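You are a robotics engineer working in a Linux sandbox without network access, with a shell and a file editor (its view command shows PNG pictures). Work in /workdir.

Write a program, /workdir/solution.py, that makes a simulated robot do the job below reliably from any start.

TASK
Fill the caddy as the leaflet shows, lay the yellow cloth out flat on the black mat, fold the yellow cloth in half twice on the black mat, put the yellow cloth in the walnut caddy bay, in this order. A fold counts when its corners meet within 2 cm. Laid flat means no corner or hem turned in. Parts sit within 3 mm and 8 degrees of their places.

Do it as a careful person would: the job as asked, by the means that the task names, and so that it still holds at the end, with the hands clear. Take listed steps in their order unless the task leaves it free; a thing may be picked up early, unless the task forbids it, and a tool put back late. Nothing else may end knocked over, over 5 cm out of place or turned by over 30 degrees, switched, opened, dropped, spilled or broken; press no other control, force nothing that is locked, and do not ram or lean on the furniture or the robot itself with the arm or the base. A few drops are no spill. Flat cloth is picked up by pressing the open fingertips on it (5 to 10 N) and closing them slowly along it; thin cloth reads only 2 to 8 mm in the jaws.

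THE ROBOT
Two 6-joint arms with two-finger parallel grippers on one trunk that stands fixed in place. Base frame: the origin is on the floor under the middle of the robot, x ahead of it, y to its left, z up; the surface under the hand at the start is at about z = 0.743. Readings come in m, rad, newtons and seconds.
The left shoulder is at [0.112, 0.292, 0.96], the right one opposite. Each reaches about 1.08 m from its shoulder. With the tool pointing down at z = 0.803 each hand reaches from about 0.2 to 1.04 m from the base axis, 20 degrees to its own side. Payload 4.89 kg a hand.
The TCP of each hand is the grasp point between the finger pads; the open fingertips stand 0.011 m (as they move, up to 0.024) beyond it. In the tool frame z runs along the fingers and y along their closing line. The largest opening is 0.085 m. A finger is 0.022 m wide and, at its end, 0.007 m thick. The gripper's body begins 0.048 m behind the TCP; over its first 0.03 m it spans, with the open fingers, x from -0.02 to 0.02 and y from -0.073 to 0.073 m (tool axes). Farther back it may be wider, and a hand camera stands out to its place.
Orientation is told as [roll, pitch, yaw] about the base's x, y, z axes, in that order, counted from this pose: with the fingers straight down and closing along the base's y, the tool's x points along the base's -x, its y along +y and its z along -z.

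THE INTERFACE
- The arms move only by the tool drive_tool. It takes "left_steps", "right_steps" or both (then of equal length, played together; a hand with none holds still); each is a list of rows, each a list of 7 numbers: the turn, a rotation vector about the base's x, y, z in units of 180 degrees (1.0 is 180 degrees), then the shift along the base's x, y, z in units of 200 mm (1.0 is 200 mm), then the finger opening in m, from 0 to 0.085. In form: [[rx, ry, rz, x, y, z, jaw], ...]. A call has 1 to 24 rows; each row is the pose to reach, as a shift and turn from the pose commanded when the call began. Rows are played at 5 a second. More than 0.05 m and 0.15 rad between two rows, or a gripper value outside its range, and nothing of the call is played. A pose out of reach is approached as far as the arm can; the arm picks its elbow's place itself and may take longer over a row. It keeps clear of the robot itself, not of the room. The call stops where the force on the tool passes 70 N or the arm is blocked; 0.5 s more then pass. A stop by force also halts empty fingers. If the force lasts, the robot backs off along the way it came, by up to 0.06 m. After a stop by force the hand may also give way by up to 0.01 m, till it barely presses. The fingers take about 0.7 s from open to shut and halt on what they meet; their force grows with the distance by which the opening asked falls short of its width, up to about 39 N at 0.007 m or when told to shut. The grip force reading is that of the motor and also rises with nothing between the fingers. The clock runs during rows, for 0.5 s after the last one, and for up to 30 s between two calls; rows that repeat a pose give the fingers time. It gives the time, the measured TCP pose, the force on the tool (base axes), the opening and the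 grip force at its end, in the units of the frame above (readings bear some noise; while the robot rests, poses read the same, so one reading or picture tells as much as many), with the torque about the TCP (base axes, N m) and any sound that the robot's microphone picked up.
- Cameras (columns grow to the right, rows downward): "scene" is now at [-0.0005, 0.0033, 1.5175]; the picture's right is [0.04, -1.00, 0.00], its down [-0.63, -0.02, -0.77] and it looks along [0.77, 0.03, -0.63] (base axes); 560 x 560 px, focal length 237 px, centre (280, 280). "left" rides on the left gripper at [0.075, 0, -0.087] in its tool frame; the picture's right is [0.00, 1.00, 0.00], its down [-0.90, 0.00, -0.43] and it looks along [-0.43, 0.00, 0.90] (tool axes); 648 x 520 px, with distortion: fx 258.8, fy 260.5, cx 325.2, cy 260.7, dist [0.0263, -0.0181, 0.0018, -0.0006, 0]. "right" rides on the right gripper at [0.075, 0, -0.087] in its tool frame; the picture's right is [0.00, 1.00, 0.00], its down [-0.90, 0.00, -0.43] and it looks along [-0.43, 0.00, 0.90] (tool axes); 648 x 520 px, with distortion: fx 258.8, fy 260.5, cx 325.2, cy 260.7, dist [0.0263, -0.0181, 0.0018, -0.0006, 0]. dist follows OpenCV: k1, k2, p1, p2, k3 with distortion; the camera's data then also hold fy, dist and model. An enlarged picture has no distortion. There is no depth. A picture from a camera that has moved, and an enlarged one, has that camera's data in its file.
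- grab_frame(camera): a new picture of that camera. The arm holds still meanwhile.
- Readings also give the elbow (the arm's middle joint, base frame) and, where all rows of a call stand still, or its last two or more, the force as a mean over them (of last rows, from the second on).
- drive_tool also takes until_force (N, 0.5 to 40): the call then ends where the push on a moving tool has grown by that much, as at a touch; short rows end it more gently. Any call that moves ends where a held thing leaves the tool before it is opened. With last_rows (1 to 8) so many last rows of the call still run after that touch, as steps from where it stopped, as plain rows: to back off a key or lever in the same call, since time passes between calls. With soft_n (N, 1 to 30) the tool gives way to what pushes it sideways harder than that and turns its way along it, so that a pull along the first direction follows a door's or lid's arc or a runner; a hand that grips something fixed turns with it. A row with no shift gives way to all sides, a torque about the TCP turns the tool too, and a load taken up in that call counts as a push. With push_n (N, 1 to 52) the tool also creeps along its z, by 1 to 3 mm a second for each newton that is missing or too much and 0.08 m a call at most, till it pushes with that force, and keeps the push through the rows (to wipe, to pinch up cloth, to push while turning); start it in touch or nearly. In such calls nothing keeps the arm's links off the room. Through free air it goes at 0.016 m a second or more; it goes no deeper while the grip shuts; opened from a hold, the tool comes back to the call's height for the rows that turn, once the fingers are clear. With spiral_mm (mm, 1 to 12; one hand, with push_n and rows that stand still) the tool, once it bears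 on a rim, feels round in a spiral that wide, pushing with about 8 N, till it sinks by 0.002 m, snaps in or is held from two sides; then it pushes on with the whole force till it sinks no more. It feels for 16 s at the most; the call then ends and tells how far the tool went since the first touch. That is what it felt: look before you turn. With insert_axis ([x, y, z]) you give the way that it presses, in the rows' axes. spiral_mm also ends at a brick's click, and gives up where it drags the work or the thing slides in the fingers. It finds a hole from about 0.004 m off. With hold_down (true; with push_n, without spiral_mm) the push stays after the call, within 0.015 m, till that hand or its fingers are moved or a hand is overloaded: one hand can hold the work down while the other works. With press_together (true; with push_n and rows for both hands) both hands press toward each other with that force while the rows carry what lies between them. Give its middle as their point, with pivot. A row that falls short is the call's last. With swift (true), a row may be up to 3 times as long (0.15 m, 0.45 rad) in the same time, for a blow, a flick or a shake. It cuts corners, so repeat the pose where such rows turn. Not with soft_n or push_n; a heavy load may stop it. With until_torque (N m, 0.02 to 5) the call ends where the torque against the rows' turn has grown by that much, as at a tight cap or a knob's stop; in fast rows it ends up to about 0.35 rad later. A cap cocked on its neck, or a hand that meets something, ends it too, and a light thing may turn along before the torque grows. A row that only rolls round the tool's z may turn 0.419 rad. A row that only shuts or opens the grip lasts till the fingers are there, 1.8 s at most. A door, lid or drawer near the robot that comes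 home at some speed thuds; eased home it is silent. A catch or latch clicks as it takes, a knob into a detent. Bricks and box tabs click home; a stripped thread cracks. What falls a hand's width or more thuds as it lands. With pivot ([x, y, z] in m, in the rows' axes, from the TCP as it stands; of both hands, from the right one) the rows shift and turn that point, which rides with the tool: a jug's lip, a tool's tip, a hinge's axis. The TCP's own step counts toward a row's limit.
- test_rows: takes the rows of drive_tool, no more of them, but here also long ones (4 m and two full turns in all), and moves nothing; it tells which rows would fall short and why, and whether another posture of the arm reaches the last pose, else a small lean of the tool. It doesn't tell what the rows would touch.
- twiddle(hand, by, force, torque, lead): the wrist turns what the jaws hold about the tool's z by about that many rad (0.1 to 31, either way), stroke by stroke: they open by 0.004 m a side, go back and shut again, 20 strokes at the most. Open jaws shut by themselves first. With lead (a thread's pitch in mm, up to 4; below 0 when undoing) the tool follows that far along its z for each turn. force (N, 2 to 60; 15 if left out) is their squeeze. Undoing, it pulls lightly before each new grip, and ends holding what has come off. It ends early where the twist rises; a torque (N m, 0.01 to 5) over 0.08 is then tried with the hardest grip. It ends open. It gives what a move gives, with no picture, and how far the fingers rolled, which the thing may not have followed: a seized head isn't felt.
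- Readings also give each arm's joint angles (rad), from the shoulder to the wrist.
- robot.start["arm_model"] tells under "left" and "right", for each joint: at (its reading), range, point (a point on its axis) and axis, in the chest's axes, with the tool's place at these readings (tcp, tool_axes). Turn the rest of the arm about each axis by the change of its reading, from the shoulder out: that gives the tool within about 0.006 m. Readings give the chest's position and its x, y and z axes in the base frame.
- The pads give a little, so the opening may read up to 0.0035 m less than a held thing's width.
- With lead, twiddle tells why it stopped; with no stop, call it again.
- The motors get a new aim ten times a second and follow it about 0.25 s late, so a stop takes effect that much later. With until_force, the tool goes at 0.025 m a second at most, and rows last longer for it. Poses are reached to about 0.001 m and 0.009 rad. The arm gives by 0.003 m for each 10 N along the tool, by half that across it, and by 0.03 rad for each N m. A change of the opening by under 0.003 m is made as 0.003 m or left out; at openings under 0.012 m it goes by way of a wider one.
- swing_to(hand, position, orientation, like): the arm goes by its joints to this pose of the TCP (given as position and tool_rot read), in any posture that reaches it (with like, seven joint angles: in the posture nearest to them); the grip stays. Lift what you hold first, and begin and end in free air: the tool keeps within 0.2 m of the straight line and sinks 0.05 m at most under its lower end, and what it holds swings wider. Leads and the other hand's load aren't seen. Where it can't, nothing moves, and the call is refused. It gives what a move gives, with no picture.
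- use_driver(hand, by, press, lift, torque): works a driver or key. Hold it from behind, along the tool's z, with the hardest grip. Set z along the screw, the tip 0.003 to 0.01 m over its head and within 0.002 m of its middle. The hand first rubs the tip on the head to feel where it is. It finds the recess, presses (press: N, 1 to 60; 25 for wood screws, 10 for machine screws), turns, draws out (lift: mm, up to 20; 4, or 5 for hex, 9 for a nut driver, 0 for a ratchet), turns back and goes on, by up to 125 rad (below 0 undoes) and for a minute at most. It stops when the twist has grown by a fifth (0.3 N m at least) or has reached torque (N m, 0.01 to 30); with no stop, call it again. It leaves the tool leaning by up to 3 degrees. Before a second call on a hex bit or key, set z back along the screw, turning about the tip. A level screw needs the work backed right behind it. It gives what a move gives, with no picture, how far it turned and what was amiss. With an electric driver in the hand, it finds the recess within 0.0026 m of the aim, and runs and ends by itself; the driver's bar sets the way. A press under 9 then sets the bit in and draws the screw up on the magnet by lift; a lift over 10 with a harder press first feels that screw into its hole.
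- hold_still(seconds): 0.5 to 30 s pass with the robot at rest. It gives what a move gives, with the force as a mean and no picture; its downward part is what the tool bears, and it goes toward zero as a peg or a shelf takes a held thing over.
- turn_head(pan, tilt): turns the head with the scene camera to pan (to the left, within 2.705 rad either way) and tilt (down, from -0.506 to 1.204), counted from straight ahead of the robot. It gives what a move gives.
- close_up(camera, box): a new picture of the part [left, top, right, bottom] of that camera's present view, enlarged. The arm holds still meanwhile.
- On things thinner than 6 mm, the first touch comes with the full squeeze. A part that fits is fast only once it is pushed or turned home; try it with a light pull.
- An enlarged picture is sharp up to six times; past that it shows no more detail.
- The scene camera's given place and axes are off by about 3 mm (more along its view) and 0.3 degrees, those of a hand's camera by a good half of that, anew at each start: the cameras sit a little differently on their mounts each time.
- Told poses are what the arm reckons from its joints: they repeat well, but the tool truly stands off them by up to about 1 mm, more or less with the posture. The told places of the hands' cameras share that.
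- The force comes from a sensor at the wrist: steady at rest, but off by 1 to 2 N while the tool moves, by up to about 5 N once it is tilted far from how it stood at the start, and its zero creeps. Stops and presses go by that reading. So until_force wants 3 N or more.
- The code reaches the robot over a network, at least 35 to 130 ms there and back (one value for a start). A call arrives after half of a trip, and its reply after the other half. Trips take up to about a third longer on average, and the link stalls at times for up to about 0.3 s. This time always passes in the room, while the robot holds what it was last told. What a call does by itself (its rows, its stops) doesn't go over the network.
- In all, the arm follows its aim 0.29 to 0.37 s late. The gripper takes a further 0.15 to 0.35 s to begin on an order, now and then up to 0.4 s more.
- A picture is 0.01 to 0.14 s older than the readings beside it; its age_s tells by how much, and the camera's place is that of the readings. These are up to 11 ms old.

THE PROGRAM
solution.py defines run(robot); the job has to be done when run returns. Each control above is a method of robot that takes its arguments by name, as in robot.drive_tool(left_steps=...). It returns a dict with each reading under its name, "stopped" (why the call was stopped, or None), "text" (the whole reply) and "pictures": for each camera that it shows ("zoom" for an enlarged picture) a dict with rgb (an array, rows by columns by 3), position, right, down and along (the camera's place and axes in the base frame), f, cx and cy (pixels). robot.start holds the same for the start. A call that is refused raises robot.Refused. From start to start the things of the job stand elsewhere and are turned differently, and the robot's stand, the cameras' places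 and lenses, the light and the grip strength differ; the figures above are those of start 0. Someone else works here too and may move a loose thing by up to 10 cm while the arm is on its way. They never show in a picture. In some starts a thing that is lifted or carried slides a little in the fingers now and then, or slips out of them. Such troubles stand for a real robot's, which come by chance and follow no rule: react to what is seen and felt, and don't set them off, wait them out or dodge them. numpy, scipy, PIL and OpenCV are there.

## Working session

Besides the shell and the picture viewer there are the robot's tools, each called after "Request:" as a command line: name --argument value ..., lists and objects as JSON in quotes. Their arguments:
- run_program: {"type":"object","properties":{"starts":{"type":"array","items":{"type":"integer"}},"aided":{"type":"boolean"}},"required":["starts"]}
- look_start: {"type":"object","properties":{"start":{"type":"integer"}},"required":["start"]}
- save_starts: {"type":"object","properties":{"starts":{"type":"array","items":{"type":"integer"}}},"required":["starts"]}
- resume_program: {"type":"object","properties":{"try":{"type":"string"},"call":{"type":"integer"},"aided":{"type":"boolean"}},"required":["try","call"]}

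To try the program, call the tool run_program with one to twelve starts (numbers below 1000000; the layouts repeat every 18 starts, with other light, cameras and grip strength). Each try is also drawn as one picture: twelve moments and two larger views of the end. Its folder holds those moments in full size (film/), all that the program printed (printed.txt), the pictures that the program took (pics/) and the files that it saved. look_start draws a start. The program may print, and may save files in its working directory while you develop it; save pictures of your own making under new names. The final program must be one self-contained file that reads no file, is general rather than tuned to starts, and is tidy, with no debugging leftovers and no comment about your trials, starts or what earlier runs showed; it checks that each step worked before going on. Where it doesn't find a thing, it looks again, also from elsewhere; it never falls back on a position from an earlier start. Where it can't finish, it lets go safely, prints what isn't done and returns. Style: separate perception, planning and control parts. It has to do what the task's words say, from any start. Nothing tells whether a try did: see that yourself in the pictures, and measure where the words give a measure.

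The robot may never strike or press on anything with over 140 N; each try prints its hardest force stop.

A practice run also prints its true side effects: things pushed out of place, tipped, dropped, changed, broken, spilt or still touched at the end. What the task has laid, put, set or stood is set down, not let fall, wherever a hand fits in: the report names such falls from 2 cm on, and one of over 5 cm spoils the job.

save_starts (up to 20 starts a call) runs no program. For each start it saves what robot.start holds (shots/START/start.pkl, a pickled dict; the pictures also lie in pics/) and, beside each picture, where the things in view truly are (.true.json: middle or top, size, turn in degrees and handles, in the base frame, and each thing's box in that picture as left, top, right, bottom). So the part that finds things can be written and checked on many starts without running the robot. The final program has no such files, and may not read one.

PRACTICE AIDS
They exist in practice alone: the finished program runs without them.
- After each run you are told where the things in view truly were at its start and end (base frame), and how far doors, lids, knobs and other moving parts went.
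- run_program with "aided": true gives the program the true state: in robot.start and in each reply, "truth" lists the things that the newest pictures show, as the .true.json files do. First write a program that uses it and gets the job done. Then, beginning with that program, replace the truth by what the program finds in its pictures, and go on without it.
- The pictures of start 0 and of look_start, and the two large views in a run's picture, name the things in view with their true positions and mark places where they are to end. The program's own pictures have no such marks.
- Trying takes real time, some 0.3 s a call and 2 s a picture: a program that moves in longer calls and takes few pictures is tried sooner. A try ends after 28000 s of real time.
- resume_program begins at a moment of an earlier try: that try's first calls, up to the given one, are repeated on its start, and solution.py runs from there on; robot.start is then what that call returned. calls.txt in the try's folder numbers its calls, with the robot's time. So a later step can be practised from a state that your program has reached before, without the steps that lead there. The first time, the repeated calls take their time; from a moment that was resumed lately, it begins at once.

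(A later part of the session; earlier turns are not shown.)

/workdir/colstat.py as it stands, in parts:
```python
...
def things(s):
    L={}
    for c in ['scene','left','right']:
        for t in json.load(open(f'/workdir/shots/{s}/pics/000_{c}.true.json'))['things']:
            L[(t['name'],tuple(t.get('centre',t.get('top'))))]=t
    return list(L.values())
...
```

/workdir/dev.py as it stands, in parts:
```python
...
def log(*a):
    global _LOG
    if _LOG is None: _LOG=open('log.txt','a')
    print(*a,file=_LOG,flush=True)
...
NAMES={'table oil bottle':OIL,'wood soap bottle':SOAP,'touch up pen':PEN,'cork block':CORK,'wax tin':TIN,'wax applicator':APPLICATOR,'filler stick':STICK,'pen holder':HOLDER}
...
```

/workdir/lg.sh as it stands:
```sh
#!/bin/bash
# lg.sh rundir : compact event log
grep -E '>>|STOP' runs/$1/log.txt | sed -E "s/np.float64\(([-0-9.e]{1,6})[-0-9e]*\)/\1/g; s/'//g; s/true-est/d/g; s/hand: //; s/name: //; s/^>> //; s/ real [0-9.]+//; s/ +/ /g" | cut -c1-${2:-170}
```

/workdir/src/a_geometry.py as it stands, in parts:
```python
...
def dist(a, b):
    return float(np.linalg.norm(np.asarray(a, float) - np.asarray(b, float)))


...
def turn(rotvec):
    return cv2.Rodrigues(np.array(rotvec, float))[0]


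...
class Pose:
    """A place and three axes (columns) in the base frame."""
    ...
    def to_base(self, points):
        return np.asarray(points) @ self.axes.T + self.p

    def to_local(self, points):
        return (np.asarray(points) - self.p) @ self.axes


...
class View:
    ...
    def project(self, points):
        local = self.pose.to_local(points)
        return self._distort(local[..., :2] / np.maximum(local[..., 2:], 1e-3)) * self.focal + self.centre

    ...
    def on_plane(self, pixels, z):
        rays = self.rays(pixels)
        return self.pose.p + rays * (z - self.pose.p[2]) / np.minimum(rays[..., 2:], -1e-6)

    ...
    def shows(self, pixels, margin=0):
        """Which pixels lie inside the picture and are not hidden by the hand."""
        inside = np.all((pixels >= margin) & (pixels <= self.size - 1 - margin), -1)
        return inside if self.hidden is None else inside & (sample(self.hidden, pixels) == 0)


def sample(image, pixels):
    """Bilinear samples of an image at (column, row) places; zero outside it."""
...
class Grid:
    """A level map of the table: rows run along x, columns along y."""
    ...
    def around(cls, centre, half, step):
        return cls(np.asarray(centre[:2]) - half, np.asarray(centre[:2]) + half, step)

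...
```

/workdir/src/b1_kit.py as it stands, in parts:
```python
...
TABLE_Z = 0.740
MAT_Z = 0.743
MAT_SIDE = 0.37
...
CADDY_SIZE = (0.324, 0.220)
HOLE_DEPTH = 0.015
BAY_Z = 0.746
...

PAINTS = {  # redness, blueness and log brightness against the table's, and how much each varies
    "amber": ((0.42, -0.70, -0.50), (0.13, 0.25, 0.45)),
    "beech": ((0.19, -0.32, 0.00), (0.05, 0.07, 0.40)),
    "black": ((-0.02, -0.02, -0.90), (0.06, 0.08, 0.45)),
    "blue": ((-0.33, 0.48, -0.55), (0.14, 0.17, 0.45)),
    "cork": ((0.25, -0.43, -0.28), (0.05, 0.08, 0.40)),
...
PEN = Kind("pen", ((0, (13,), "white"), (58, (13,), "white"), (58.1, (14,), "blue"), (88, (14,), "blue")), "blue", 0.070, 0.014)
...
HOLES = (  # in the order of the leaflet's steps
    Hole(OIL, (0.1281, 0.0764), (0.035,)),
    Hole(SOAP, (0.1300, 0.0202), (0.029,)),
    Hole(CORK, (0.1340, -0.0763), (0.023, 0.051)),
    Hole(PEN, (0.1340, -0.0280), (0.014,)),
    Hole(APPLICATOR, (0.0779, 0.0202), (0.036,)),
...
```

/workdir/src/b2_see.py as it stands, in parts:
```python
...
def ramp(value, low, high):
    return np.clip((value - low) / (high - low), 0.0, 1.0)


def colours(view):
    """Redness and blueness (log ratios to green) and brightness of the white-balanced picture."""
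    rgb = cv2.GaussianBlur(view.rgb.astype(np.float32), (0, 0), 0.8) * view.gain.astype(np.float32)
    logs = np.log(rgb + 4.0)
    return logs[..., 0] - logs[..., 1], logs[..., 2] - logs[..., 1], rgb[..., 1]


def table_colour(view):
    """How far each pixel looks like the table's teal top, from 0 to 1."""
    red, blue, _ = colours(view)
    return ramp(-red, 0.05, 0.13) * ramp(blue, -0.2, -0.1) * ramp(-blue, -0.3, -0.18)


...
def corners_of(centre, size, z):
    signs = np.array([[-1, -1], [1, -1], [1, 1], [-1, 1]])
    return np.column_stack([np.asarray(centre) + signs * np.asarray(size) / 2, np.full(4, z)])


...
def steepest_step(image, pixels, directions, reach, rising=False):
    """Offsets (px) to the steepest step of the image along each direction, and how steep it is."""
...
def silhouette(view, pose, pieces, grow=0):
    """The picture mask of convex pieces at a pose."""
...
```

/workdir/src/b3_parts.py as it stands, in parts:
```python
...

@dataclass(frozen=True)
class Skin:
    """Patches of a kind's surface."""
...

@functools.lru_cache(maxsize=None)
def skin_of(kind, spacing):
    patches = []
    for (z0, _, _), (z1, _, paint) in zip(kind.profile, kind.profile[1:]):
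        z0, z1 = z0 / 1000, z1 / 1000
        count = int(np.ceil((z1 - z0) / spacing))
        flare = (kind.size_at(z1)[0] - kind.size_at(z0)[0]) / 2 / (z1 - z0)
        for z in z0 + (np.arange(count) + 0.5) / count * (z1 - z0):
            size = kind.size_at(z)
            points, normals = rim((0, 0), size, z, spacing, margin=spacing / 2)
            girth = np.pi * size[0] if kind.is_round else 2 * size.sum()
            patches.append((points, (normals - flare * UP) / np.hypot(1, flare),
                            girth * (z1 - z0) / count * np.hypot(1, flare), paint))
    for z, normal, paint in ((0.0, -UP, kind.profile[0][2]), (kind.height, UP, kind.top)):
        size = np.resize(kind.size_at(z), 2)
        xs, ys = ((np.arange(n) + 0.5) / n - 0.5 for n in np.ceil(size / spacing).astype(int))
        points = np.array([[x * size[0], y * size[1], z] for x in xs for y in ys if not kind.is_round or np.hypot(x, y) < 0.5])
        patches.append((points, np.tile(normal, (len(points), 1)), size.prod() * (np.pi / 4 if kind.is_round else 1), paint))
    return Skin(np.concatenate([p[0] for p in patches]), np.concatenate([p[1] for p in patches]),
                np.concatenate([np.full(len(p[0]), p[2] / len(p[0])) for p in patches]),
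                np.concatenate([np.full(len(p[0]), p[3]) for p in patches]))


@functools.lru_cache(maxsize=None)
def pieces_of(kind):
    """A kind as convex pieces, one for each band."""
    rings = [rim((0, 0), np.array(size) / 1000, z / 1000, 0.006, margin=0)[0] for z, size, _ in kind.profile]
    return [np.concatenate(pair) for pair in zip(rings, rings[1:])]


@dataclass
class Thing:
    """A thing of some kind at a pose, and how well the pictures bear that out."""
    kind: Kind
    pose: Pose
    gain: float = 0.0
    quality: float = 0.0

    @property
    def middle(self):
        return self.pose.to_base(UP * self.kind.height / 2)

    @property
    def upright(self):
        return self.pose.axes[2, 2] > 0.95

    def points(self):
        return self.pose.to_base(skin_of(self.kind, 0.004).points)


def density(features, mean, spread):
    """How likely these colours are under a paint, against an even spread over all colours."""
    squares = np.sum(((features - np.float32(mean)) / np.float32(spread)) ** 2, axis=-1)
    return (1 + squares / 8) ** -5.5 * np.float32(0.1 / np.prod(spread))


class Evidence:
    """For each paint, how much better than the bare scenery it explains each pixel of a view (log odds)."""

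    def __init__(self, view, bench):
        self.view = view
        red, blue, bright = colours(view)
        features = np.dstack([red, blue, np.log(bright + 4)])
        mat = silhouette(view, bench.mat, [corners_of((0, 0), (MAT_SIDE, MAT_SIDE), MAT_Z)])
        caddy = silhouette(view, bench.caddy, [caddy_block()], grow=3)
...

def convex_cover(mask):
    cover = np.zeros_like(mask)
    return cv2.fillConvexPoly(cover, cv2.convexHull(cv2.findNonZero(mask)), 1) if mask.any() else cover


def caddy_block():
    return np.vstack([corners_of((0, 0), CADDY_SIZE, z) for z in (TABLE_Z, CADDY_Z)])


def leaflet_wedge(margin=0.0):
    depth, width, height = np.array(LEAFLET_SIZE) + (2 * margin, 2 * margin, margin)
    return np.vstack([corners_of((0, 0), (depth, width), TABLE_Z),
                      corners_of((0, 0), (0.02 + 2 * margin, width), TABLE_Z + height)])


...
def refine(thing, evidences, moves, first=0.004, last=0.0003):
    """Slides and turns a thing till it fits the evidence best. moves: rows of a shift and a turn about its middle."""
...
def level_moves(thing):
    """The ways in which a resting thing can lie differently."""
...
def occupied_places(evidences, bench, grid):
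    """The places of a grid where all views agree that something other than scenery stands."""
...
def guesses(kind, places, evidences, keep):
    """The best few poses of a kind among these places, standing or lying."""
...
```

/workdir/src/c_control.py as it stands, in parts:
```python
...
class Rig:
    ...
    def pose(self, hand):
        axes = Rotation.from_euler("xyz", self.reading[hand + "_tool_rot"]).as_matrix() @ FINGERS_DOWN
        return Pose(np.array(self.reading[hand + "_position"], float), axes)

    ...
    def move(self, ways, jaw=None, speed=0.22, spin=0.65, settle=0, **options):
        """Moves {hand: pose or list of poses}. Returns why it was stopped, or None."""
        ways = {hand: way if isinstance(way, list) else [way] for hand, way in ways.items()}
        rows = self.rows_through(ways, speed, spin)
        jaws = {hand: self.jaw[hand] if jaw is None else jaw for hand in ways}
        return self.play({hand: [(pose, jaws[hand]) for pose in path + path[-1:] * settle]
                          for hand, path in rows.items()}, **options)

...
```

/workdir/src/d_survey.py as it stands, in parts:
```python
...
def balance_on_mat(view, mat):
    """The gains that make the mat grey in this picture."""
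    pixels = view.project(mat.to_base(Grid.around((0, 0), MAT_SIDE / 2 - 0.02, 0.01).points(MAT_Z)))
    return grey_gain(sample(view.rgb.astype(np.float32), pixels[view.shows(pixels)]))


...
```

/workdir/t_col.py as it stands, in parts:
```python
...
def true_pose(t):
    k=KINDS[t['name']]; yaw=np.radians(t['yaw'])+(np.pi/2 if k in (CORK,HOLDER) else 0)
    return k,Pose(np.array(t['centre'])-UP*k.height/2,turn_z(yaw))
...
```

View /workdir/pics/m.png

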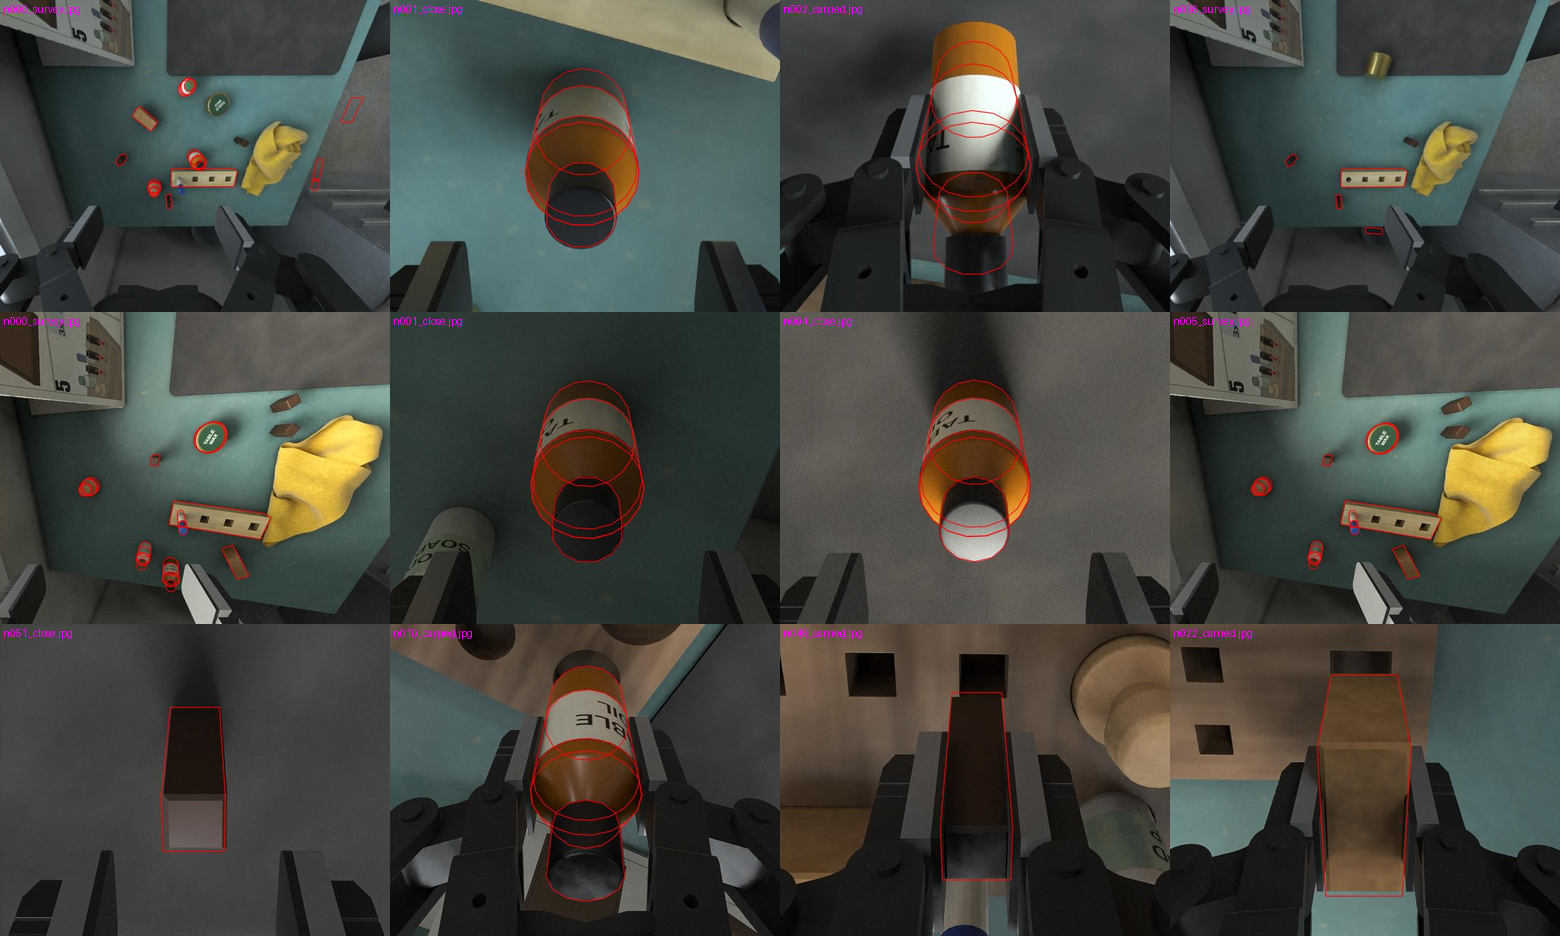

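```bash
cd /workdir && for s in 0 6 22; do echo == $s; ./lg.sh 012_start$s 150 | grep -E "carried" | grep -v -E "d \[ ?-?[01]\.[0-9]? +-?[01]\.[0-9]? +-?0\.[0-9]? ?\] tilt [01] " ; done; ./lg.sh 012_start6 | grep -E "tin|touch|spiral" | cut -c1-130 | head -40; ./lg.sh 012_start22 200| grep -E "STOP" | grep -v "as much" | head
```

```text
== 0
2 carried oil bottle {left, stopped: None} w 0.0331 d [ 1.4 -6.1 -2.1] tilt 35 yaw -173.0 (est 0) 
19 carried cork block {left, stopped: None} w 0.022 d [-1. -0. -2.] tilt 1 yaw 150.0 (est 60) 
52 carried filler stick {right, stopped: stopped in row 12 (right hand): the held thing left the tool; the commanded pose is now the measured one} w 0
== 6
8 carried soap bottle {left, stopped: None} w 0.0277 d [ 2.1 -0.3 0.6] tilt 0 yaw -165.0 (est 0) 
11 carried soap bottle {right, stopped: None} w 0.0281 d [-0.1 2.2 0. ] tilt 0 yaw -120.0 (est 45) 
== 22
touch {rest: array([ 0.0001, -0.0001, 0.0136])}
spiral {rest: array([-0.0001, 0.0004, -0.0011]), text: time: 132.8\nleft_position: [0.4792, 0.5002, 1.0598]\nleft_tool_rot: [0.002
touch {rest: array([-0.0001, 0.0003, -0.0008])}
touch {rest: array([-0.0004, 0. , 0.0149])}
#139 drive_tool t=264.0 {push_n: 9, spiral_mm: 4, insert_axis: [0, 0, -1]} | right n=8 [0.8379, -0.4336, 0.8017] [0.004, -0.004, 1
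spiral {rest: array([-0.0029, -0.0011, -0.001 ]), text: time: 264.0\nleft_position: [0.4795, 0.5001, 1.0601]\nleft_tool_rot: [0.00
touch {rest: array([0.0001, 0.0006, 0.0147])}
#177 drive_tool t=332.3 {push_n: 9, spiral_mm: 4, insert_axis: [0, 0, -1]} | right n=8 [0.8387, -0.3838, 0.8378] [-0.011, 0.002, 0
spiral {rest: array([-0.0021, 0.0005, -0.0013]), text: time: 332.3\nleft_position: [0.4792, 0.5, 1.0593]\nleft_tool_rot: [-0.001, 
touch {rest: array([0.0009, 0.0002, 0.0148])}
#215 drive_tool t=403.1 {push_n: 9, spiral_mm: 4, insert_axis: [0, 0, -1]} | right n=8 [0.7828, -0.3368, 0.8102] [0.016, 0.01, 0.2
spiral {rest: array([-0.0021, -0.0008, -0.0005]), text: time: 403.1\nleft_position: [0.4795, 0.4998, 1.0601]\nleft_tool_rot: [0.0,
31 survey wax tin up [0.6819 0.2269 0.758 ] 1557 0.8 d [2.1 1.1 0. ] tilt 0 yaw -42.0 (est 0)
plan {wax tin, right, into: True, cost: 0.2291, jaw: 0.062}
32 close wax tin up [0.6854 0.2267 0.758 ] 527 0.34 d [-1.4 1.3 0. ] tilt 0 yaw -42.0 (est 0)
33 survey wax tin up [0.6819 0.2269 0.758 ] 1568 0.8 d [2.1 1.1 0. ] tilt 0 yaw -42.0 (est 0)
plan {wax tin, right, into: True, cost: 0.2291, jaw: 0.062}
34 close wax tin up [0.6852 0.2264 0.758 ] 560 0.36 d [-1.2 1.6 0. ] tilt 0 yaw -42.0 (est 0)
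35 survey wax tin up [0.6819 0.2269 0.758 ] 1570 0.8 d [2.1 1.1 0. ] tilt 0 yaw -42.0 (est 0)
plan {wax tin, right, into: True, cost: 0.2291, jaw: 0.062}
36 close wax tin up [0.6854 0.2264 0.758 ] 575 0.37 d [-1.4 1.6 0. ] tilt 0 yaw -42.0 (est 0)
37 survey wax tin up [0.6824 0.2269 0.758 ] 1553 0.79 d [1.6 1.1 0. ] tilt 0 yaw -42.0 (est 0)
plan {wax tin, right, into: True, cost: 0.2291, jaw: 0.062}
38 close wax tin up [0.6852 0.2264 0.758 ] 539 0.35 d [-1.2 1.6 0. ] tilt 0 yaw -42.0 (est 0)
39 survey wax tin up [0.6819 0.2269 0.758 ] 1586 0.81 d [2.1 1.1 0. ] tilt 0 yaw -42.0 (est 0)
plan {wax tin, right, into: True, cost: 0.2291, jaw: 0.062}
40 close wax tin up [0.6857 0.2267 0.758 ] 541 0.35 d [-1.7 1.3 0. ] tilt 0 yaw -42.0 (est 0)
41 survey wax tin up [0.6819 0.2269 0.758 ] 1568 0.8 d [2.1 1.1 0. ] tilt 0 yaw -42.0 (est 0)
touch {rest: array([0.0001, 0.0002, 0.015 ])}
#367 drive_tool t=718.2 {push_n: 9, spiral_mm: 4, insert_axis: [0, 0, -1]} | right n=8 [0.7784, -0.3789, 0.8061] [-0.004, -0.002, 
spiral {rest: array([-0.0023, 0.0014, -0.001 ]), text: time: 718.2\nleft_position: [0.4801, 0.4995, 1.06]\nleft_tool_rot: [0.002, 
touch {rest: array([-0.0003, 0.0001, 0.0147])}
#420 drive_tool t=820.8 {push_n: 9, spiral_mm: 4, insert_axis: [0, 0, -1]} | right n=8 [0.779, -0.4108, 0.8053] [-0.007, -0.003, 0
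spiral {rest: array([-0.0018, 0.0025, -0.0011]), text: time: 820.8\nleft_position: [0.4794, 0.4997, 1.0601]\nleft_tool_rot: [0.0, 
touch {rest: array([-0.0001, 0.0006, 0.0149])}
#461 drive_tool t=892.7 {push_n: 9, spiral_mm: 4, insert_axis: [0, 0, -1]} | right n=8 [0.7795, -0.4437, 0.8059] [-0.004, -0.002, 
spiral {rest: array([-0.0013, 0.0026, -0.0011]), text: time: 892.7\nleft_position: [0.48, 0.4999, 1.06]\nleft_tool_rot: [0.003, -0
#48 drive_tool t=85.0 {until_force: 3.5} | left n=9 [0.7118, 0.0444, 0.7963] [-0.002, -0.002, 0.263] w=0.0335 g=41.3 F=[-0.2, 0.4, 1.3] STOP stopped in row 6 (left hand): the force on the tool changed
#131 drive_tool t=258.2 {} | left n=4 [0.7165, 0.0423, 0.8624] [-0.003, -0.15, 0.262] w=0.0276 g=42.4 F=[-1.2, -0.5, 4.6] STOP stopped in row 4 (left hand): the force on the tool passed its limit at 7
#132 drive_tool t=259.3 {until_force: 3.5} | left n=2 [0.7169, 0.0422, 0.8626] [-0.005, -0.15, 0.262] w=0.0276 g=42.1 F=[-0.5, 0.4, 1.7] STOP stopped in row 1 (left hand): the force on the tool change
#215 drive_tool t=428.9 {} | left n=4 [0.7148, 0.0427, 0.845] [0.007, -0.005, -1.047] w=0.0217 g=40.6 F=[-1.2, -0.7, 2.5] STOP stopped in row 4 (left hand): the force on the tool passed its limit at 7
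#216 drive_tool t=429.9 {until_force: 3.5} | left n=2 [0.7149, 0.0425, 0.8451] [0.007, -0.003, -1.047] w=0.0217 g=40.3 F=[-0.8, -0.2, 1.3] STOP stopped in row 1 (left hand): the force on the tool chan
#304 drive_tool t=605.5 {until_force: 3.5} | left n=9 [0.7115, 0.0447, 0.8232] [-0.005, 0.007, 0.265] w=0.0143 g=43.6 F=[-0.8, -0.9, 0.7] STOP stopped in row 7 (left hand): the force on the tool chang
#573 drive_tool t=1163.0 {until_force: 3.5} | left n=1 [0.7118, 0.0448, 0.7958] [-0.008, 0.003, -0.002] w=0.0127 g=41.9 F=[-0.2, -0.2, -0.5] STOP stopped in row 1 (left hand): the force on the tool ch
#582 drive_tool t=1180.9 {until_force: 6} | right n=2 [0.7106, 0.0444, 0.7998] [-0.003, 0.002, 0.01] w=0.0304 g=0.1 F=[0.4, -0.7, 0.8] STOP stopped in row 2 (right hand): the force on the tool changed
#603 drive_tool t=1224.7 {until_force: 6} | right n=2 [0.7111, 0.0445, 0.8] [0.0, 0.0, 0.002] w=0.0304 g=0.1 F=[0.5, 0.0, 0.7] STOP stopped in row 2 (right hand): the force on the tool changed by as m
#624 drive_tool t=1265.2 {until_force: 6} | right n=2 [0.7117, 0.0442, 0.7999] [-0.003, 0.0, 0.005] w=0.0304 g=0.0 F=[-0.2, -0.4, 1.3] STOP stopped in row 2 (right hand): the force on the tool changed
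```

```bash
cd /workdir && python - <<'E'
s=open('/workdir/src/b1_kit.py').read()
s=s.replace("HOLE_DEPTH = 0.015","HOLE_DEPTH = 0.016")
open('/workdir/src/b1_kit.py','w').write(s)
s=open('/workdir/src/b3_parts.py').read()
a=s.index('class Evidence:'); b=s.index('def convex_cover(')
s=s[:a]+'''def local_mean(features, mask, radius, default):
    """The mean of the masked features round each pixel, tending to the default where there are none."""
    size = mask.shape[::-1]
    stack = np.dstack([features * mask[..., None], mask]).astype(np.float32)
    small = cv2.resize(stack, None, fx=1 / 8, fy=1 / 8, interpolation=cv2.INTER_AREA)
    small = cv2.GaussianBlur(small, (0, 0), radius / 8) + 0.02 * cv2.GaussianBlur(small, (0, 0), radius / 2)
    return cv2.resize((small[..., :-1] + 1e-4 * np.float32(default)) / (small[..., -1:] + 1e-4), size).reshape(features.shape)


class Evidence:
    """For each paint, how much better than the bare scenery it explains each pixel of a view (log odds)."""

    def __init__(self, view, bench):
        self.view = view
        self.shades = np.log(view.rgb.astype(np.float32) + 25)
        red, blue, bright = colours(view)
        chroma, light = np.dstack([red, blue]), np.log(bright + 4)[..., None]
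        mat = silhouette(view, bench.mat, [corners_of((0, 0), (MAT_SIDE, MAT_SIDE), MAT_Z)])
        caddy = silhouette(view, bench.caddy, [caddy_block()], grow=3)
        known = 1 - silhouette(view, bench.leaflet, [leaflet_wedge(0.012)])
        if view.hidden is not None:
            known &= 1 - view.hidden
        teal = cv2.erode((table_colour(view) > 0.9).astype(np.uint8), np.ones((5, 5), np.uint8)) & known & (1 - mat)
        known &= convex_cover(largest_patches(teal | mat | caddy))
        grey = mat & known & (1 - caddy) & (np.hypot(red, blue) < 0.06)
        radius = 0.04 * view.focal[0] / (view.pose.p[2] - TABLE_Z)
        table = local_mean(chroma, teal, radius, (-0.27, -0.01))
        light = light - local_mean(light + MAT_DARKER * mat[..., None], teal | grey, radius, np.median(light) + 0.3)
        self.features = np.dstack([chroma, light])
        beside, reach = np.dstack([chroma - table, light]), np.ones((7, 7), np.uint8)
        scenery = (1 - cv2.erode(mat, reach)) * mixture(beside, GROUND["table"])
        scenery += cv2.dilate(mat, reach) * mixture(self.features, GROUND["mat"])
        self.cloth = mixture(self.features, PAINTS["cloth"])
        scenery += 0.3 * self.cloth + caddy * mixture(self.features, PAINTS["walnut"])
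        self.strange = known / (1 + scenery)
        self.known = known.astype(np.float32)
        self.odds = {name: np.log((mixture(self.features, paint) + 0.5) / (scenery + 1.0)).clip(-2.0, 3.0) * self.known
                     for name, paint in PAINTS.items()}

    def explain(self, thing):
        """Takes the pixels of a thing that has been found out of the evidence."""
        rest = 1 - silhouette(self.view, thing.pose, pieces_of(thing.kind), grow=1)
        for image in (self.known, self.strange, *self.odds.values()):
            image *= rest


def largest_patches(mask):
    """The connected patches of a mask that are not much smaller than its largest."""
    _, labels = cv2.connectedComponents(cv2.dilate(mask, np.ones((9, 9), np.uint8)))
    sizes = np.bincount(labels[mask > 0], minlength=labels.max() + 1)
    return mask & (sizes[labels] > 0.2 * sizes.max())


'''+s[b:]
a=s.index('def density('); b=s.index('def local_mean(')
s=s[:a]+'''def mixture(features, paint):
    """How likely these colours are under a paint, against an even spread over all colours."""
    total = 0.0
    for share, mean, spread in paint:
        squares = np.sum(((features - np.float32(mean)) / np.float32(spread)) ** 2, axis=-1)
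        total = total + (1 + squares / 8) ** -5.5 * np.float32(0.1 * share / np.prod(spread))
    return total


'''+s[b:]
s+='''

@functools.lru_cache(maxsize=None)
def fine_pieces(kind):
    """A kind's bands and its two end faces as finely drawn convex pieces, from the foot up."""
    rings = [rim((0, 0), np.array(size) / 1000, z / 1000, size[0] / 12000, margin=0)[0] if kind.is_round
             else corners_of((0, 0), np.array(size) / 1000, z / 1000) for z, size, _ in kind.profile]
    return [rings[0]] + [np.concatenate(pair) for pair in zip(rings, rings[1:])] + [rings[-1]]


def contour(thing, view, count=90):
    """Points in a thing's frame along the outlines of its bands that a view shows, and their picture normals."""
    pieces = fine_pieces(thing.kind)
    eye = thing.pose.to_local(view.pose.p)[2]
    nearest_first = sorted(pieces, key=lambda piece: abs(piece[:, 2].mean() - eye))
    spacing = np.ptp(view.project(thing.pose.to_base(np.concatenate(pieces))), axis=0).sum() * 2 / count
    fronts, points, normals = [], [], []
    for piece in nearest_first:
        pixels = view.project(thing.pose.to_base(piece))
        order = cv2.convexHull(pixels.astype(np.float32), returnPoints=False).ravel()
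        order = np.append(order, order[0])
        sides = np.diff(pixels[order], axis=0)
        lengths = np.maximum(np.linalg.norm(sides, axis=1), 1e-9)
        outward = np.column_stack([sides[:, 1], -sides[:, 0]]) / lengths[:, None]
        marks = np.concatenate([[0.0], np.cumsum(lengths)])
        steps = np.arange(spacing / 2, marks[-1], spacing)
        side = np.searchsorted(marks, steps) - 1
        along = np.column_stack([np.interp(steps, marks, column) for column in piece[order].T])
        seen = view.project(thing.pose.to_base(along))
        free = np.ones(len(steps), bool)
        for corners, faces in fronts:
            free &= (seen @ faces.T - np.sum(corners * faces, axis=1)).max(1) > 0.3
        fronts.append((pixels[order[:-1]], outward))
        points.append(along[free])
        normals.append(outward[side][free])
    return np.concatenate(points), np.concatenate(normals)


def moved(thing, move):
    """The thing's pose after a shift and a turn about its middle."""
    turned = turn(move[3:])
    return Pose(thing.middle + move[:3] + turned @ (thing.pose.p - thing.middle), turned @ thing.pose.axes)


def snap(thing, evidences, moves, reaches=(0.003, 0.0015, 0.001)):
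    """Fits a thing's outlines to the edges in the pictures, and notes the share of them that lie on an edge."""
    moves = np.array(moves, float)
    for reach in reaches:
        misses, slopes, sharp, slack = [], [], [], []
        for evidence in evidences:
            view = evidence.view
            points, normals = contour(thing, view)
            pixels = view.project(thing.pose.to_base(points))
            seen = (sample(evidence.known, pixels + 2 * normals) > 0.9) & view.shows(pixels, 4)
            if not seen.any():
                continue
            points, normals, pixels = points[seen], normals[seen], pixels[seen]
            scale = view.focal[0] / view.pose.to_local(thing.middle)[2]
            offsets, steep = steepest_step(evidence.shades, pixels, normals, max(reach * scale, 2.5))
            shifts = [view.project(moved(thing, 1e-4 * move).to_base(points)) - pixels for move in moves]
            slopes.append(np.sum(np.array(shifts) * normals, axis=-1).T * 1e4 / scale)
            misses.append(offsets / scale)
            sharp.append(ramp(steep, 0.008, 0.025))
            slack.append(np.full(len(pixels), 0.0005 + 0.4 / scale))
        if not misses:
            return replace(thing, share=0.0)
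        misses, slopes, sharp, slack = (np.concatenate(values) for values in (misses, slopes, sharp, slack))
        step = np.zeros(len(moves))
        for _ in range(4):
            weights = sharp / slack ** 2 / (1 + ((misses - slopes @ step) / np.maximum(slack / 2, reach / 4)) ** 2)
            step = np.linalg.solve((slopes.T * weights) @ slopes + np.eye(len(moves)) * 1e6, (slopes.T * weights) @ misses)
        share = float(np.sum(sharp * (np.abs(misses - slopes @ step) < slack)) / max(len(misses), 30))
        thing = replace(thing, pose=moved(thing, step @ moves), share=share)
    return thing
'''
s=s.replace('''    quality: float = 0.0
''','''    quality: float = 0.0
    share: float = 0.0
''')
open('/workdir/src/b3_parts.py','w').write(s)
s=open('/workdir/src/b1_kit.py').read()
a=s.index('PAINTS = {'); b=s.index('@dataclass(frozen=True)\nclass Kind')
import re
body=s[a:b]
body=re.sub(r'": \(\((.*)\)\),',r'": [(1.0, (\1))],',body)
s=s[:a]+'''MAT_DARKER = 0.5
GROUND = {"table": [(1.0, (0, 0, 0), (0.05, 0.03, 0.3))], "mat": [(1.0, (0, 0, -0.5), (0.02, 0.02, 0.3))]}
'''+body+s[b:]
open('/workdir/src/b1_kit.py','w').write(s)
E
cat > t_learn.py <<'E'
from dev import *
from t_col import true_pose
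import sys
def labelled(runs):
    for d in runs:
        seen=0
        for f in sorted(glob.glob(f'{d}/n*_survey.pkl')+glob.glob(f'{d}/n*_close.pkl')):
            k,T=pickle.load(open(f,'rb'))
            if 'survey' in f:
                seen+=1
                if seen>1: continue
                T=None
                for g in sorted(glob.glob(f'{d}/pics/*.true.json'))[:30]:
                    T=T or {}
                    for t in json.load(open(g))['things']: T[(t['name'],tuple(t.get('centre',t.get('top'))))]=t
                import colstat
                T=colstat.things(int(d.split('start')[1])%18)
            elif 'views' in k:
                th=k['found'][0]; T=[t for t in T if NAMES.get(t['name']) is th.kind and dist(t['centre'],th.middle)<0.01]
            yield f,k,T
def fitmix(x,n,floor=(0.025,0.03,0.12)):
    rng=np.random.default_rng(0); best=None
    for _ in range(6):
        mu=x[rng.choice(len(x),n)]; sd=np.tile(x.std(0),(n,1)); w=np.full(n,1/n)
        for it in range(40):
            q=(((x[:,None]-mu)/sd)**2).sum(-1); p=w*(1+q/8)**-5.5*0.1/sd.prod(1); tot=p.sum(1)+0.08
            r=p/tot[:,None]; u=r*11/(8+q); w=r.sum(0)/r.sum(); mu=(u[...,None]*x[:,None]).sum(0)/u.sum(0)[:,None]
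            sd=np.maximum(np.sqrt((u[...,None]*(x[:,None]-mu)**2).sum(0)/r.sum(0)[:,None]),floor)
        L=np.log(tot).mean()
        if best is None or L>best[0]: best=(L,w,mu,sd)
    return best
if __name__=='__main__':
    D={}
    def add(n,e,P,F=None):
        v=e.view; u=v.project(P); ok=sample(e.known,u)>0.9
        if ok.any():
            x=sample(e.features if F is None else F,u[ok]); D.setdefault(n,[]).append(x[np.random.permutation(len(x))[:150]])
    runs=[d for a in sys.argv[1:] for d in glob.glob(f'runs/{a}*')]
    for f,k,T in labelled(runs):
        b=k['bench']
        for v in k['views']:
            e=Evidence(v,b); TT=[Thing(*true_pose(t)) for t in T if t['name'] in NAMES and not t.get('tilt')]
            TT=[snap(t,[e],level_moves(t)) for t in TT]
            for t in sorted(TT,key=lambda t:dist(t.middle,v.pose.p)-(t.kind is PEN)):
                S=skin_of(t.kind,0.002); p=t.pose.to_base(S.points); c=np.sum((v.pose.p-p)*(S.normals@t.pose.axes.T),1)/dist(v.pose.p,t.middle)
                for n in set(S.paints): add(n,e,p[(S.paints==n)&(np.random.rand(len(c))<c)&(p[:,2]>(0.765 if t.kind is PEN else 0))])
                e.explain(t)
            P=v.on_plane(np.random.rand(3000,2)*v.size,MAT_Z); L=b.mat.to_local(P)
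            add('mat',e,P[np.all(np.abs(L[:,:2])<0.18,1)])
            add('walnut',e,P[np.all(np.abs(b.caddy.to_local(P)[:,:2])<(0.15,0.1),1)])
            red,blue,_=colours(v); teal=(table_colour(v)>0.9).astype(np.uint8)
            tb=local_mean(np.dstack([red,blue]),teal,0.04*v.focal[0]/(v.pose.p[2]-TABLE_Z),(-0.27,-0.01))
            add('table',e,P[(L[:,1]>0.2)&(L[:,1]<0.58)&(L[:,0]>-0.02)&(L[:,0]<0.45)],e.features-np.dstack([tb,0*red]))
            for t in T:
                if t['name']=='yellow cloth': add('cloth',e,Grid.around(t['centre'],0.03,0.004).points(0.765).reshape(-1,3))
    N={'lid':3,'amber':2,'umber':2,'black':2,'white':2,'olive':2,'table':2,'mat':2,'cloth':2}
    for n,x in sorted(D.items()):
        x=np.concatenate(x); x=x[np.random.permutation(len(x))[:6000]].astype(float)
        L,w,mu,sd=fitmix(x,N.get(n,1),(0.015,0.015,0.1) if n in('mat','table') else (0.035,0.04,0.2))
        print(f'    "{n}": ['+', '.join(f'({a:.1f}, ({", ".join(f"{z:.2f}" for z in m)}), ({", ".join(f"{z:.2f}" for z in s_)}))' for a,m,s_ in sorted(zip(w,mu,sd),key=lambda t:-t[0]))+f'],  # {len(x)} {L:.1f}')
E
time python t_learn.py 012
```

```text
    "amber": [(0.6, (0.45, -0.84, -0.44), (0.05, 0.19, 0.28)), (0.4, (0.19, -0.33, -0.36), (0.10, 0.12, 0.31))],  # 3300 1.0
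    "beech": [(1.0, (0.19, -0.32, 0.19), (0.04, 0.05, 0.21))],  # 3353 3.5
    "black": [(0.8, (-0.04, -0.00, -0.58), (0.04, 0.04, 0.44)), (0.2, (0.18, -0.25, -0.84), (0.10, 0.11, 0.27))],  # 1546 2.0
    "blue": [(1.0, (-0.31, 0.44, -0.33), (0.11, 0.13, 0.28))],  # 1707 1.1
    "cloth": [(0.7, (0.19, -0.95, 0.40), (0.04, 0.06, 0.20)), (0.3, (0.16, -0.70, 0.37), (0.04, 0.12, 0.22))],  # 3300 3.0
    "cork": [(1.0, (0.25, -0.43, -0.07), (0.04, 0.06, 0.30))],  # 3384 2.8
    "felt": [(1.0, (-0.06, -0.07, -0.37), (0.06, 0.05, 0.20))],  # 1379 2.7
    "green": [(1.0, (-0.47, -0.28, 0.08), (0.10, 0.06, 0.23))],  # 1679 2.1
    "lid": [(0.5, (-0.08, -0.24, 0.02), (0.09, 0.11, 0.21)), (0.3, (-0.37, -0.22, -0.27), (0.08, 0.04, 0.20)), (0.2, (-0.05, -0.01, 0.62), (0.04, 0.06, 0.20))],  # 3458 2.2
    "mat": [(0.9, (-0.00, 0.00, -0.50), (0.01, 0.01, 0.10)), (0.1, (0.01, -0.02, -0.57), (0.04, 0.04, 0.77))],  # 6000 5.3
    "mint": [(1.0, (-0.13, -0.12, 0.18), (0.04, 0.04, 0.23))],  # 2084 4.1
    "olive": [(0.6, (-0.11, -0.45, -0.51), (0.05, 0.06, 0.20)), (0.4, (-0.17, -0.23, -0.43), (0.06, 0.08, 0.22))],  # 3113 2.5
    "pine": [(1.0, (0.09, -0.26, 0.43), (0.04, 0.04, 0.22))],  # 2700 3.7
    "table": [(0.9, (-0.00, 0.00, 0.02), (0.02, 0.01, 0.10)), (0.1, (0.08, -0.04, -0.10), (0.09, 0.04, 0.39))],  # 6000 5.3
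    "umber": [(0.5, (-0.02, -0.07, -0.60), (0.10, 0.04, 0.36)), (0.5, (0.15, -0.19, -1.13), (0.06, 0.04, 0.30))],  # 6000 2.1
    "walnut": [(1.0, (0.17, -0.20, -0.77), (0.04, 0.04, 0.20))],  # 4 5.8
    "white": [(0.6, (-0.03, -0.07, 0.32), (0.04, 0.04, 0.26)), (0.4, (0.04, -0.15, 0.28), (0.04, 0.04, 0.21))],  # 6000 3.4
real	1m1.547s
user	0m57.517s
sys	0m1.186s
```

```bash
cd /workdir && python - <<'E'
s=open('/workdir/src/b1_kit.py').read()
a=s.index('MAT_DARKER'); b=s.index('@dataclass(frozen=True)\nclass Kind')
s=s[:a]+'''# Colours are mixtures of (share, mean, spread) in redness, blueness and log brightness against the table nearby.
MAT_DARKER = 0.5
GROUND = {
    "table": [(0.75, (0.0, 0.0, 0.0), (0.025, 0.02, 0.12)), (0.25, (0.05, -0.02, -0.25), (0.08, 0.04, 0.4))],
    "mat": [(0.8, (0.0, 0.0, -0.5), (0.016, 0.016, 0.11)), (0.2, (0.0, 0.0, -0.9), (0.03, 0.03, 0.45))],
}
PAINTS = {
    "amber": [(0.7, (0.45, -0.82, -0.44), (0.06, 0.2, 0.35)), (0.3, (0.22, -0.36, -0.4), (0.1, 0.13, 0.4))],
    "beech": [(1.0, (0.19, -0.32, 0.17), (0.04, 0.05, 0.25))],
    "black": [(0.8, (-0.03, 0.0, -0.8), (0.04, 0.04, 0.4)), (0.2, (-0.02, 0.01, 0.3), (0.04, 0.04, 0.45))],
    "blue": [(1.0, (-0.31, 0.44, -0.33), (0.11, 0.14, 0.35))],
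    "cork": [(1.0, (0.25, -0.43, -0.07), (0.04, 0.06, 0.32))],
    "felt": [(1.0, (-0.05, -0.06, -0.4), (0.06, 0.05, 0.25))],
    "green": [(1.0, (-0.47, -0.28, 0.08), (0.11, 0.07, 0.28))],
    "lid": [(0.4, (-0.08, -0.24, 0.05), (0.09, 0.11, 0.25)), (0.4, (-0.37, -0.22, -0.25), (0.08, 0.05, 0.22)),
            (0.2, (-0.05, -0.01, 0.62), (0.05, 0.06, 0.3))],
    "mint": [(1.0, (-0.13, -0.12, 0.12), (0.04, 0.04, 0.3))],
    "olive": [(0.7, (-0.1, -0.45, -0.45), (0.06, 0.07, 0.27)), (0.3, (-0.16, -0.24, -0.43), (0.06, 0.08, 0.25))],
    "pine": [(1.0, (0.09, -0.26, 0.43), (0.04, 0.04, 0.25))],
    "umber": [(0.6, (0.15, -0.18, -1.1), (0.06, 0.05, 0.35)), (0.4, (0.03, -0.07, -0.5), (0.07, 0.04, 0.4))],
    "white": [(0.55, (-0.03, -0.06, 0.3), (0.04, 0.04, 0.3)), (0.45, (0.04, -0.15, 0.25), (0.04, 0.04, 0.3))],
    "cloth": [(0.7, (0.19, -0.95, 0.4), (0.04, 0.07, 0.25)), (0.3, (0.18, -0.78, 0.0), (0.06, 0.17, 0.55))],
    "walnut": [(1.0, (0.24, -0.22, -0.2), (0.05, 0.06, 0.45))],
}


'''+s[b:]
open('/workdir/src/b1_kit.py','w').write(s)
E
cat > t_w.py <<'E'
from dev import *
from t_learn import fitmix
X=[]
for s in (4,7,8,9):
    S,b=pickle.load(open(f'runs/010_start{s}/sight.pkl','rb'))
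    for v,n,_,_ in S[7:]:
        if v.camera=='right': v.gain=balance_on_mat(S[6][0],b.mat)
        else: v.gain=balance_on_mat(v,b.mat)
        e=Evidence(v,b); P=v.on_plane(np.random.rand(1000,2)*v.size,0.76); P=P[np.all(np.abs(b.caddy.to_local(P)[:,:2])<(0.15,0.1),1)]; u=v.project(P)
        X.append(sample(e.features,u[sample(e.known,u)>0.9]))
print(fitmix(np.concatenate(X).astype(float),2))
E
python t_w.py
cat > t_sc.py <<'E'
from dev import *
from t_col import true_pose
from t_learn import labelled
import sys
R={}
for f,k,T in labelled([d for a in sys.argv[1:] for d in glob.glob(f'runs/{a}*')]):
    b=k['bench']; E=[Evidence(v,b) for v in k['views']]
    TT=[t for t in T if t['name'] in NAMES and not t.get('tilt')]
    mode='survey' if len(E)>1 else 'close'
    for t in TT:
        th=Thing(*true_pose(t)); a=refine(th,E,level_moves(th),first=0.002,last=0.0009); c=snap(a,E,level_moves(a))
        R.setdefault((mode,th.kind.name,'T'),[]).append((c.quality,c.share,dist(c.middle,th.middle)*1000))
    if mode=='survey':
        grid=Grid(b.mat.p[:2]+(-0.25,-0.08),b.mat.p[:2]+(0.45,0.62),0.004); pl=occupied_places(E,b,grid)
        for kind in {h.kind for h in HOLES}:
            for g in guesses(kind,pl,E,4):
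                if any(NAMES.get(t['name']) is kind and dist(t['centre'],g.middle)<0.03 for t in T): continue
                near=any(dist(t['centre'],g.middle)<(0.1 if 'holder' in t['name'] else 0.045) for t in T if t['name'] in NAMES)
                c=snap(refine(g,E,level_moves(g),last=0.0015),E,level_moves(g)); R.setdefault((mode,kind.name,'F-near' if near else 'F-free'),[]).append((c.quality,c.share,0))
for k,v in sorted(R.items()):
    v=np.array(v); print(k,len(v),'q',np.percentile(v[:,0],(0,50,100)).round(2),'share',np.percentile(v[:,1],(0,50,100)).round(2),'err',v[:,2].max().round(1))
E
time python t_sc.py 012
```

```text
(np.float64(4.5377064195209), array([0.2454, 0.7546]), array([[ 0.2175, -0.2441, -0.6385],
       [ 0.1944, -0.2116, -0.1559]]), array([[0.025 , 0.0325, 0.2908],
       [0.025 , 0.03  , 0.1491]]))
('survey', 'applicator', 'F-free') 7 q [1.29 1.34 1.7 ] share [0.1  0.16 0.17] err 0.0
('survey', 'applicator', 'F-near') 18 q [0.32 1.15 1.59] share [0.11 0.16 0.2 ] err 0.0
('survey', 'applicator', 'T') 4 q [1.75 2.17 2.51] share [0.49 0.52 0.62] err 1.6
('survey', 'cork block', 'F-near') 2 q [0.49 0.5  0.51] share [0.2  0.21 0.22] err 0.0
('survey', 'cork block', 'T') 4 q [2.1  2.35 2.4 ] share [0.74 0.84 0.87] err 2.1
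('survey', 'filler stick', 'F-near') 6 q [0.01 0.28 1.39] share [0.19 0.27 0.68] err 0.0
('survey', 'filler stick', 'T') 10 q [1.24 1.44 1.61] share [0.66 0.72 0.85] err 1.7
('survey', 'oil bottle', 'F-near') 15 q [0.08 0.36 0.52] share [0.13 0.16 0.22] err 0.0
('survey', 'oil bottle', 'T') 4 q [1.48 1.6  1.67] share [0.59 0.62 0.69] err 1.6
('survey', 'pen', 'F-free') 3 q [1.68 1.85 2.08] share [0.79 0.79 0.83] err 0.0
('survey', 'pen', 'F-near') 17 q [0.32 0.78 1.82] share [0.12 0.18 0.37] err 0.0
('survey', 'pen', 'T') 4 q [1.83 1.91 2.02] share [0.48 0.56 0.63] err 2.0
('survey', 'pen holder', 'T') 3 q [2.26 2.33 2.37] share [0.62 0.76 0.81] err 1.8
('survey', 'soap bottle', 'F-free') 1 q [1.34 1.34 1.34] share [0.46 0.46 0.46] err 0.0
('survey', 'soap bottle', 'F-near') 19 q [0.06 0.62 0.83] share [0.15 0.16 0.25] err 0.0
('survey', 'soap bottle', 'T') 4 q [1.64 2.21 2.43] share [0.5  0.62 0.68] err 1.9
('survey', 'wax tin', 'F-near') 2 q [0.03 0.05 0.07] share [0.14 0.15 0.17] err 0.0
('survey', 'wax tin', 'T') 4 q [1.75 1.88 2.02] share [0.43 0.48 0.59] err 2.3
real	1m33.245s
user	1m30.453s
sys	0m2.291s
```

```bash
cd /workdir && sed -i "s/NAMES.get(t\['name'\]) is th.kind/NAMES.get(t['name'])==th.kind/" t_learn.py && sed -i 's/"walnut": \[(1.0, (0.24, -0.22, -0.2), (0.05, 0.06, 0.45))\]/"walnut": [(1.0, (0.2, -0.22, -0.25), (0.035, 0.04, 0.3))]/' src/b1_kit.py && python - <<'E'
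s=open('/workdir/t_sc.py').read()
s=s.replace("R.setdefault((mode,kind.name,'F-near' if near else 'F-free'),[]).append((c.quality,c.share,0))","R.setdefault((mode,kind.name,'F-near' if near else 'F-free'),[]).append((c.quality,c.share,0))\n                if c.share>0.35: print(f,kind.name,c.upright,c.middle-b.mat.p,round(c.gain),round(c.quality,2),round(c.share,2))")
open('/workdir/t_sc.py','w').write(s)
E
python t_sc.py 012 | grep -v "^('survey"
```

```text
runs/012_start22/n000_survey.pkl pen True [0.1379 0.388  0.784 ] 1239 1.82 0.37
runs/012_start9/n000_survey.pkl filler stick True [0.1041 0.2362 0.766 ] 610 1.39 0.68
runs/012_start9/n000_survey.pkl pen False [0.271  0.1147 0.7465] 558 1.68 0.79
runs/012_start9/n000_survey.pkl pen False [0.269  0.0982 0.7465] 587 1.85 0.79
runs/012_start9/n000_survey.pkl pen False [0.2763 0.1591 0.7465] 534 2.08 0.83
runs/012_start9/n000_survey.pkl soap bottle False [0.2709 0.0806 0.754 ] 394 1.34 0.46
('close', 'applicator', 'T') 6 q [1.42 2.51 2.8 ] share [0.53 0.74 0.77] err 1.8
('close', 'cork block', 'T') 7 q [2.25 2.73 2.96] share [0.68 0.89 0.96] err 1.8
('close', 'filler stick', 'T') 34 q [0.53 1.28 2.58] share [0.49 0.76 0.93] err 2.4
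('close', 'oil bottle', 'T') 8 q [0.64 1.34 1.83] share [0.81 0.85 0.93] err 1.1
('close', 'pen', 'T') 8 q [-0.16  1.65  1.82] share [0.55 0.67 0.82] err 1.7
('close', 'soap bottle', 'T') 7 q [1.65 2.04 2.57] share [0.72 0.75 0.8 ] err 1.7
('close', 'wax tin', 'T') 13 q [0.4  0.68 0.71] share [0.54 0.62 0.72] err 2.0
```

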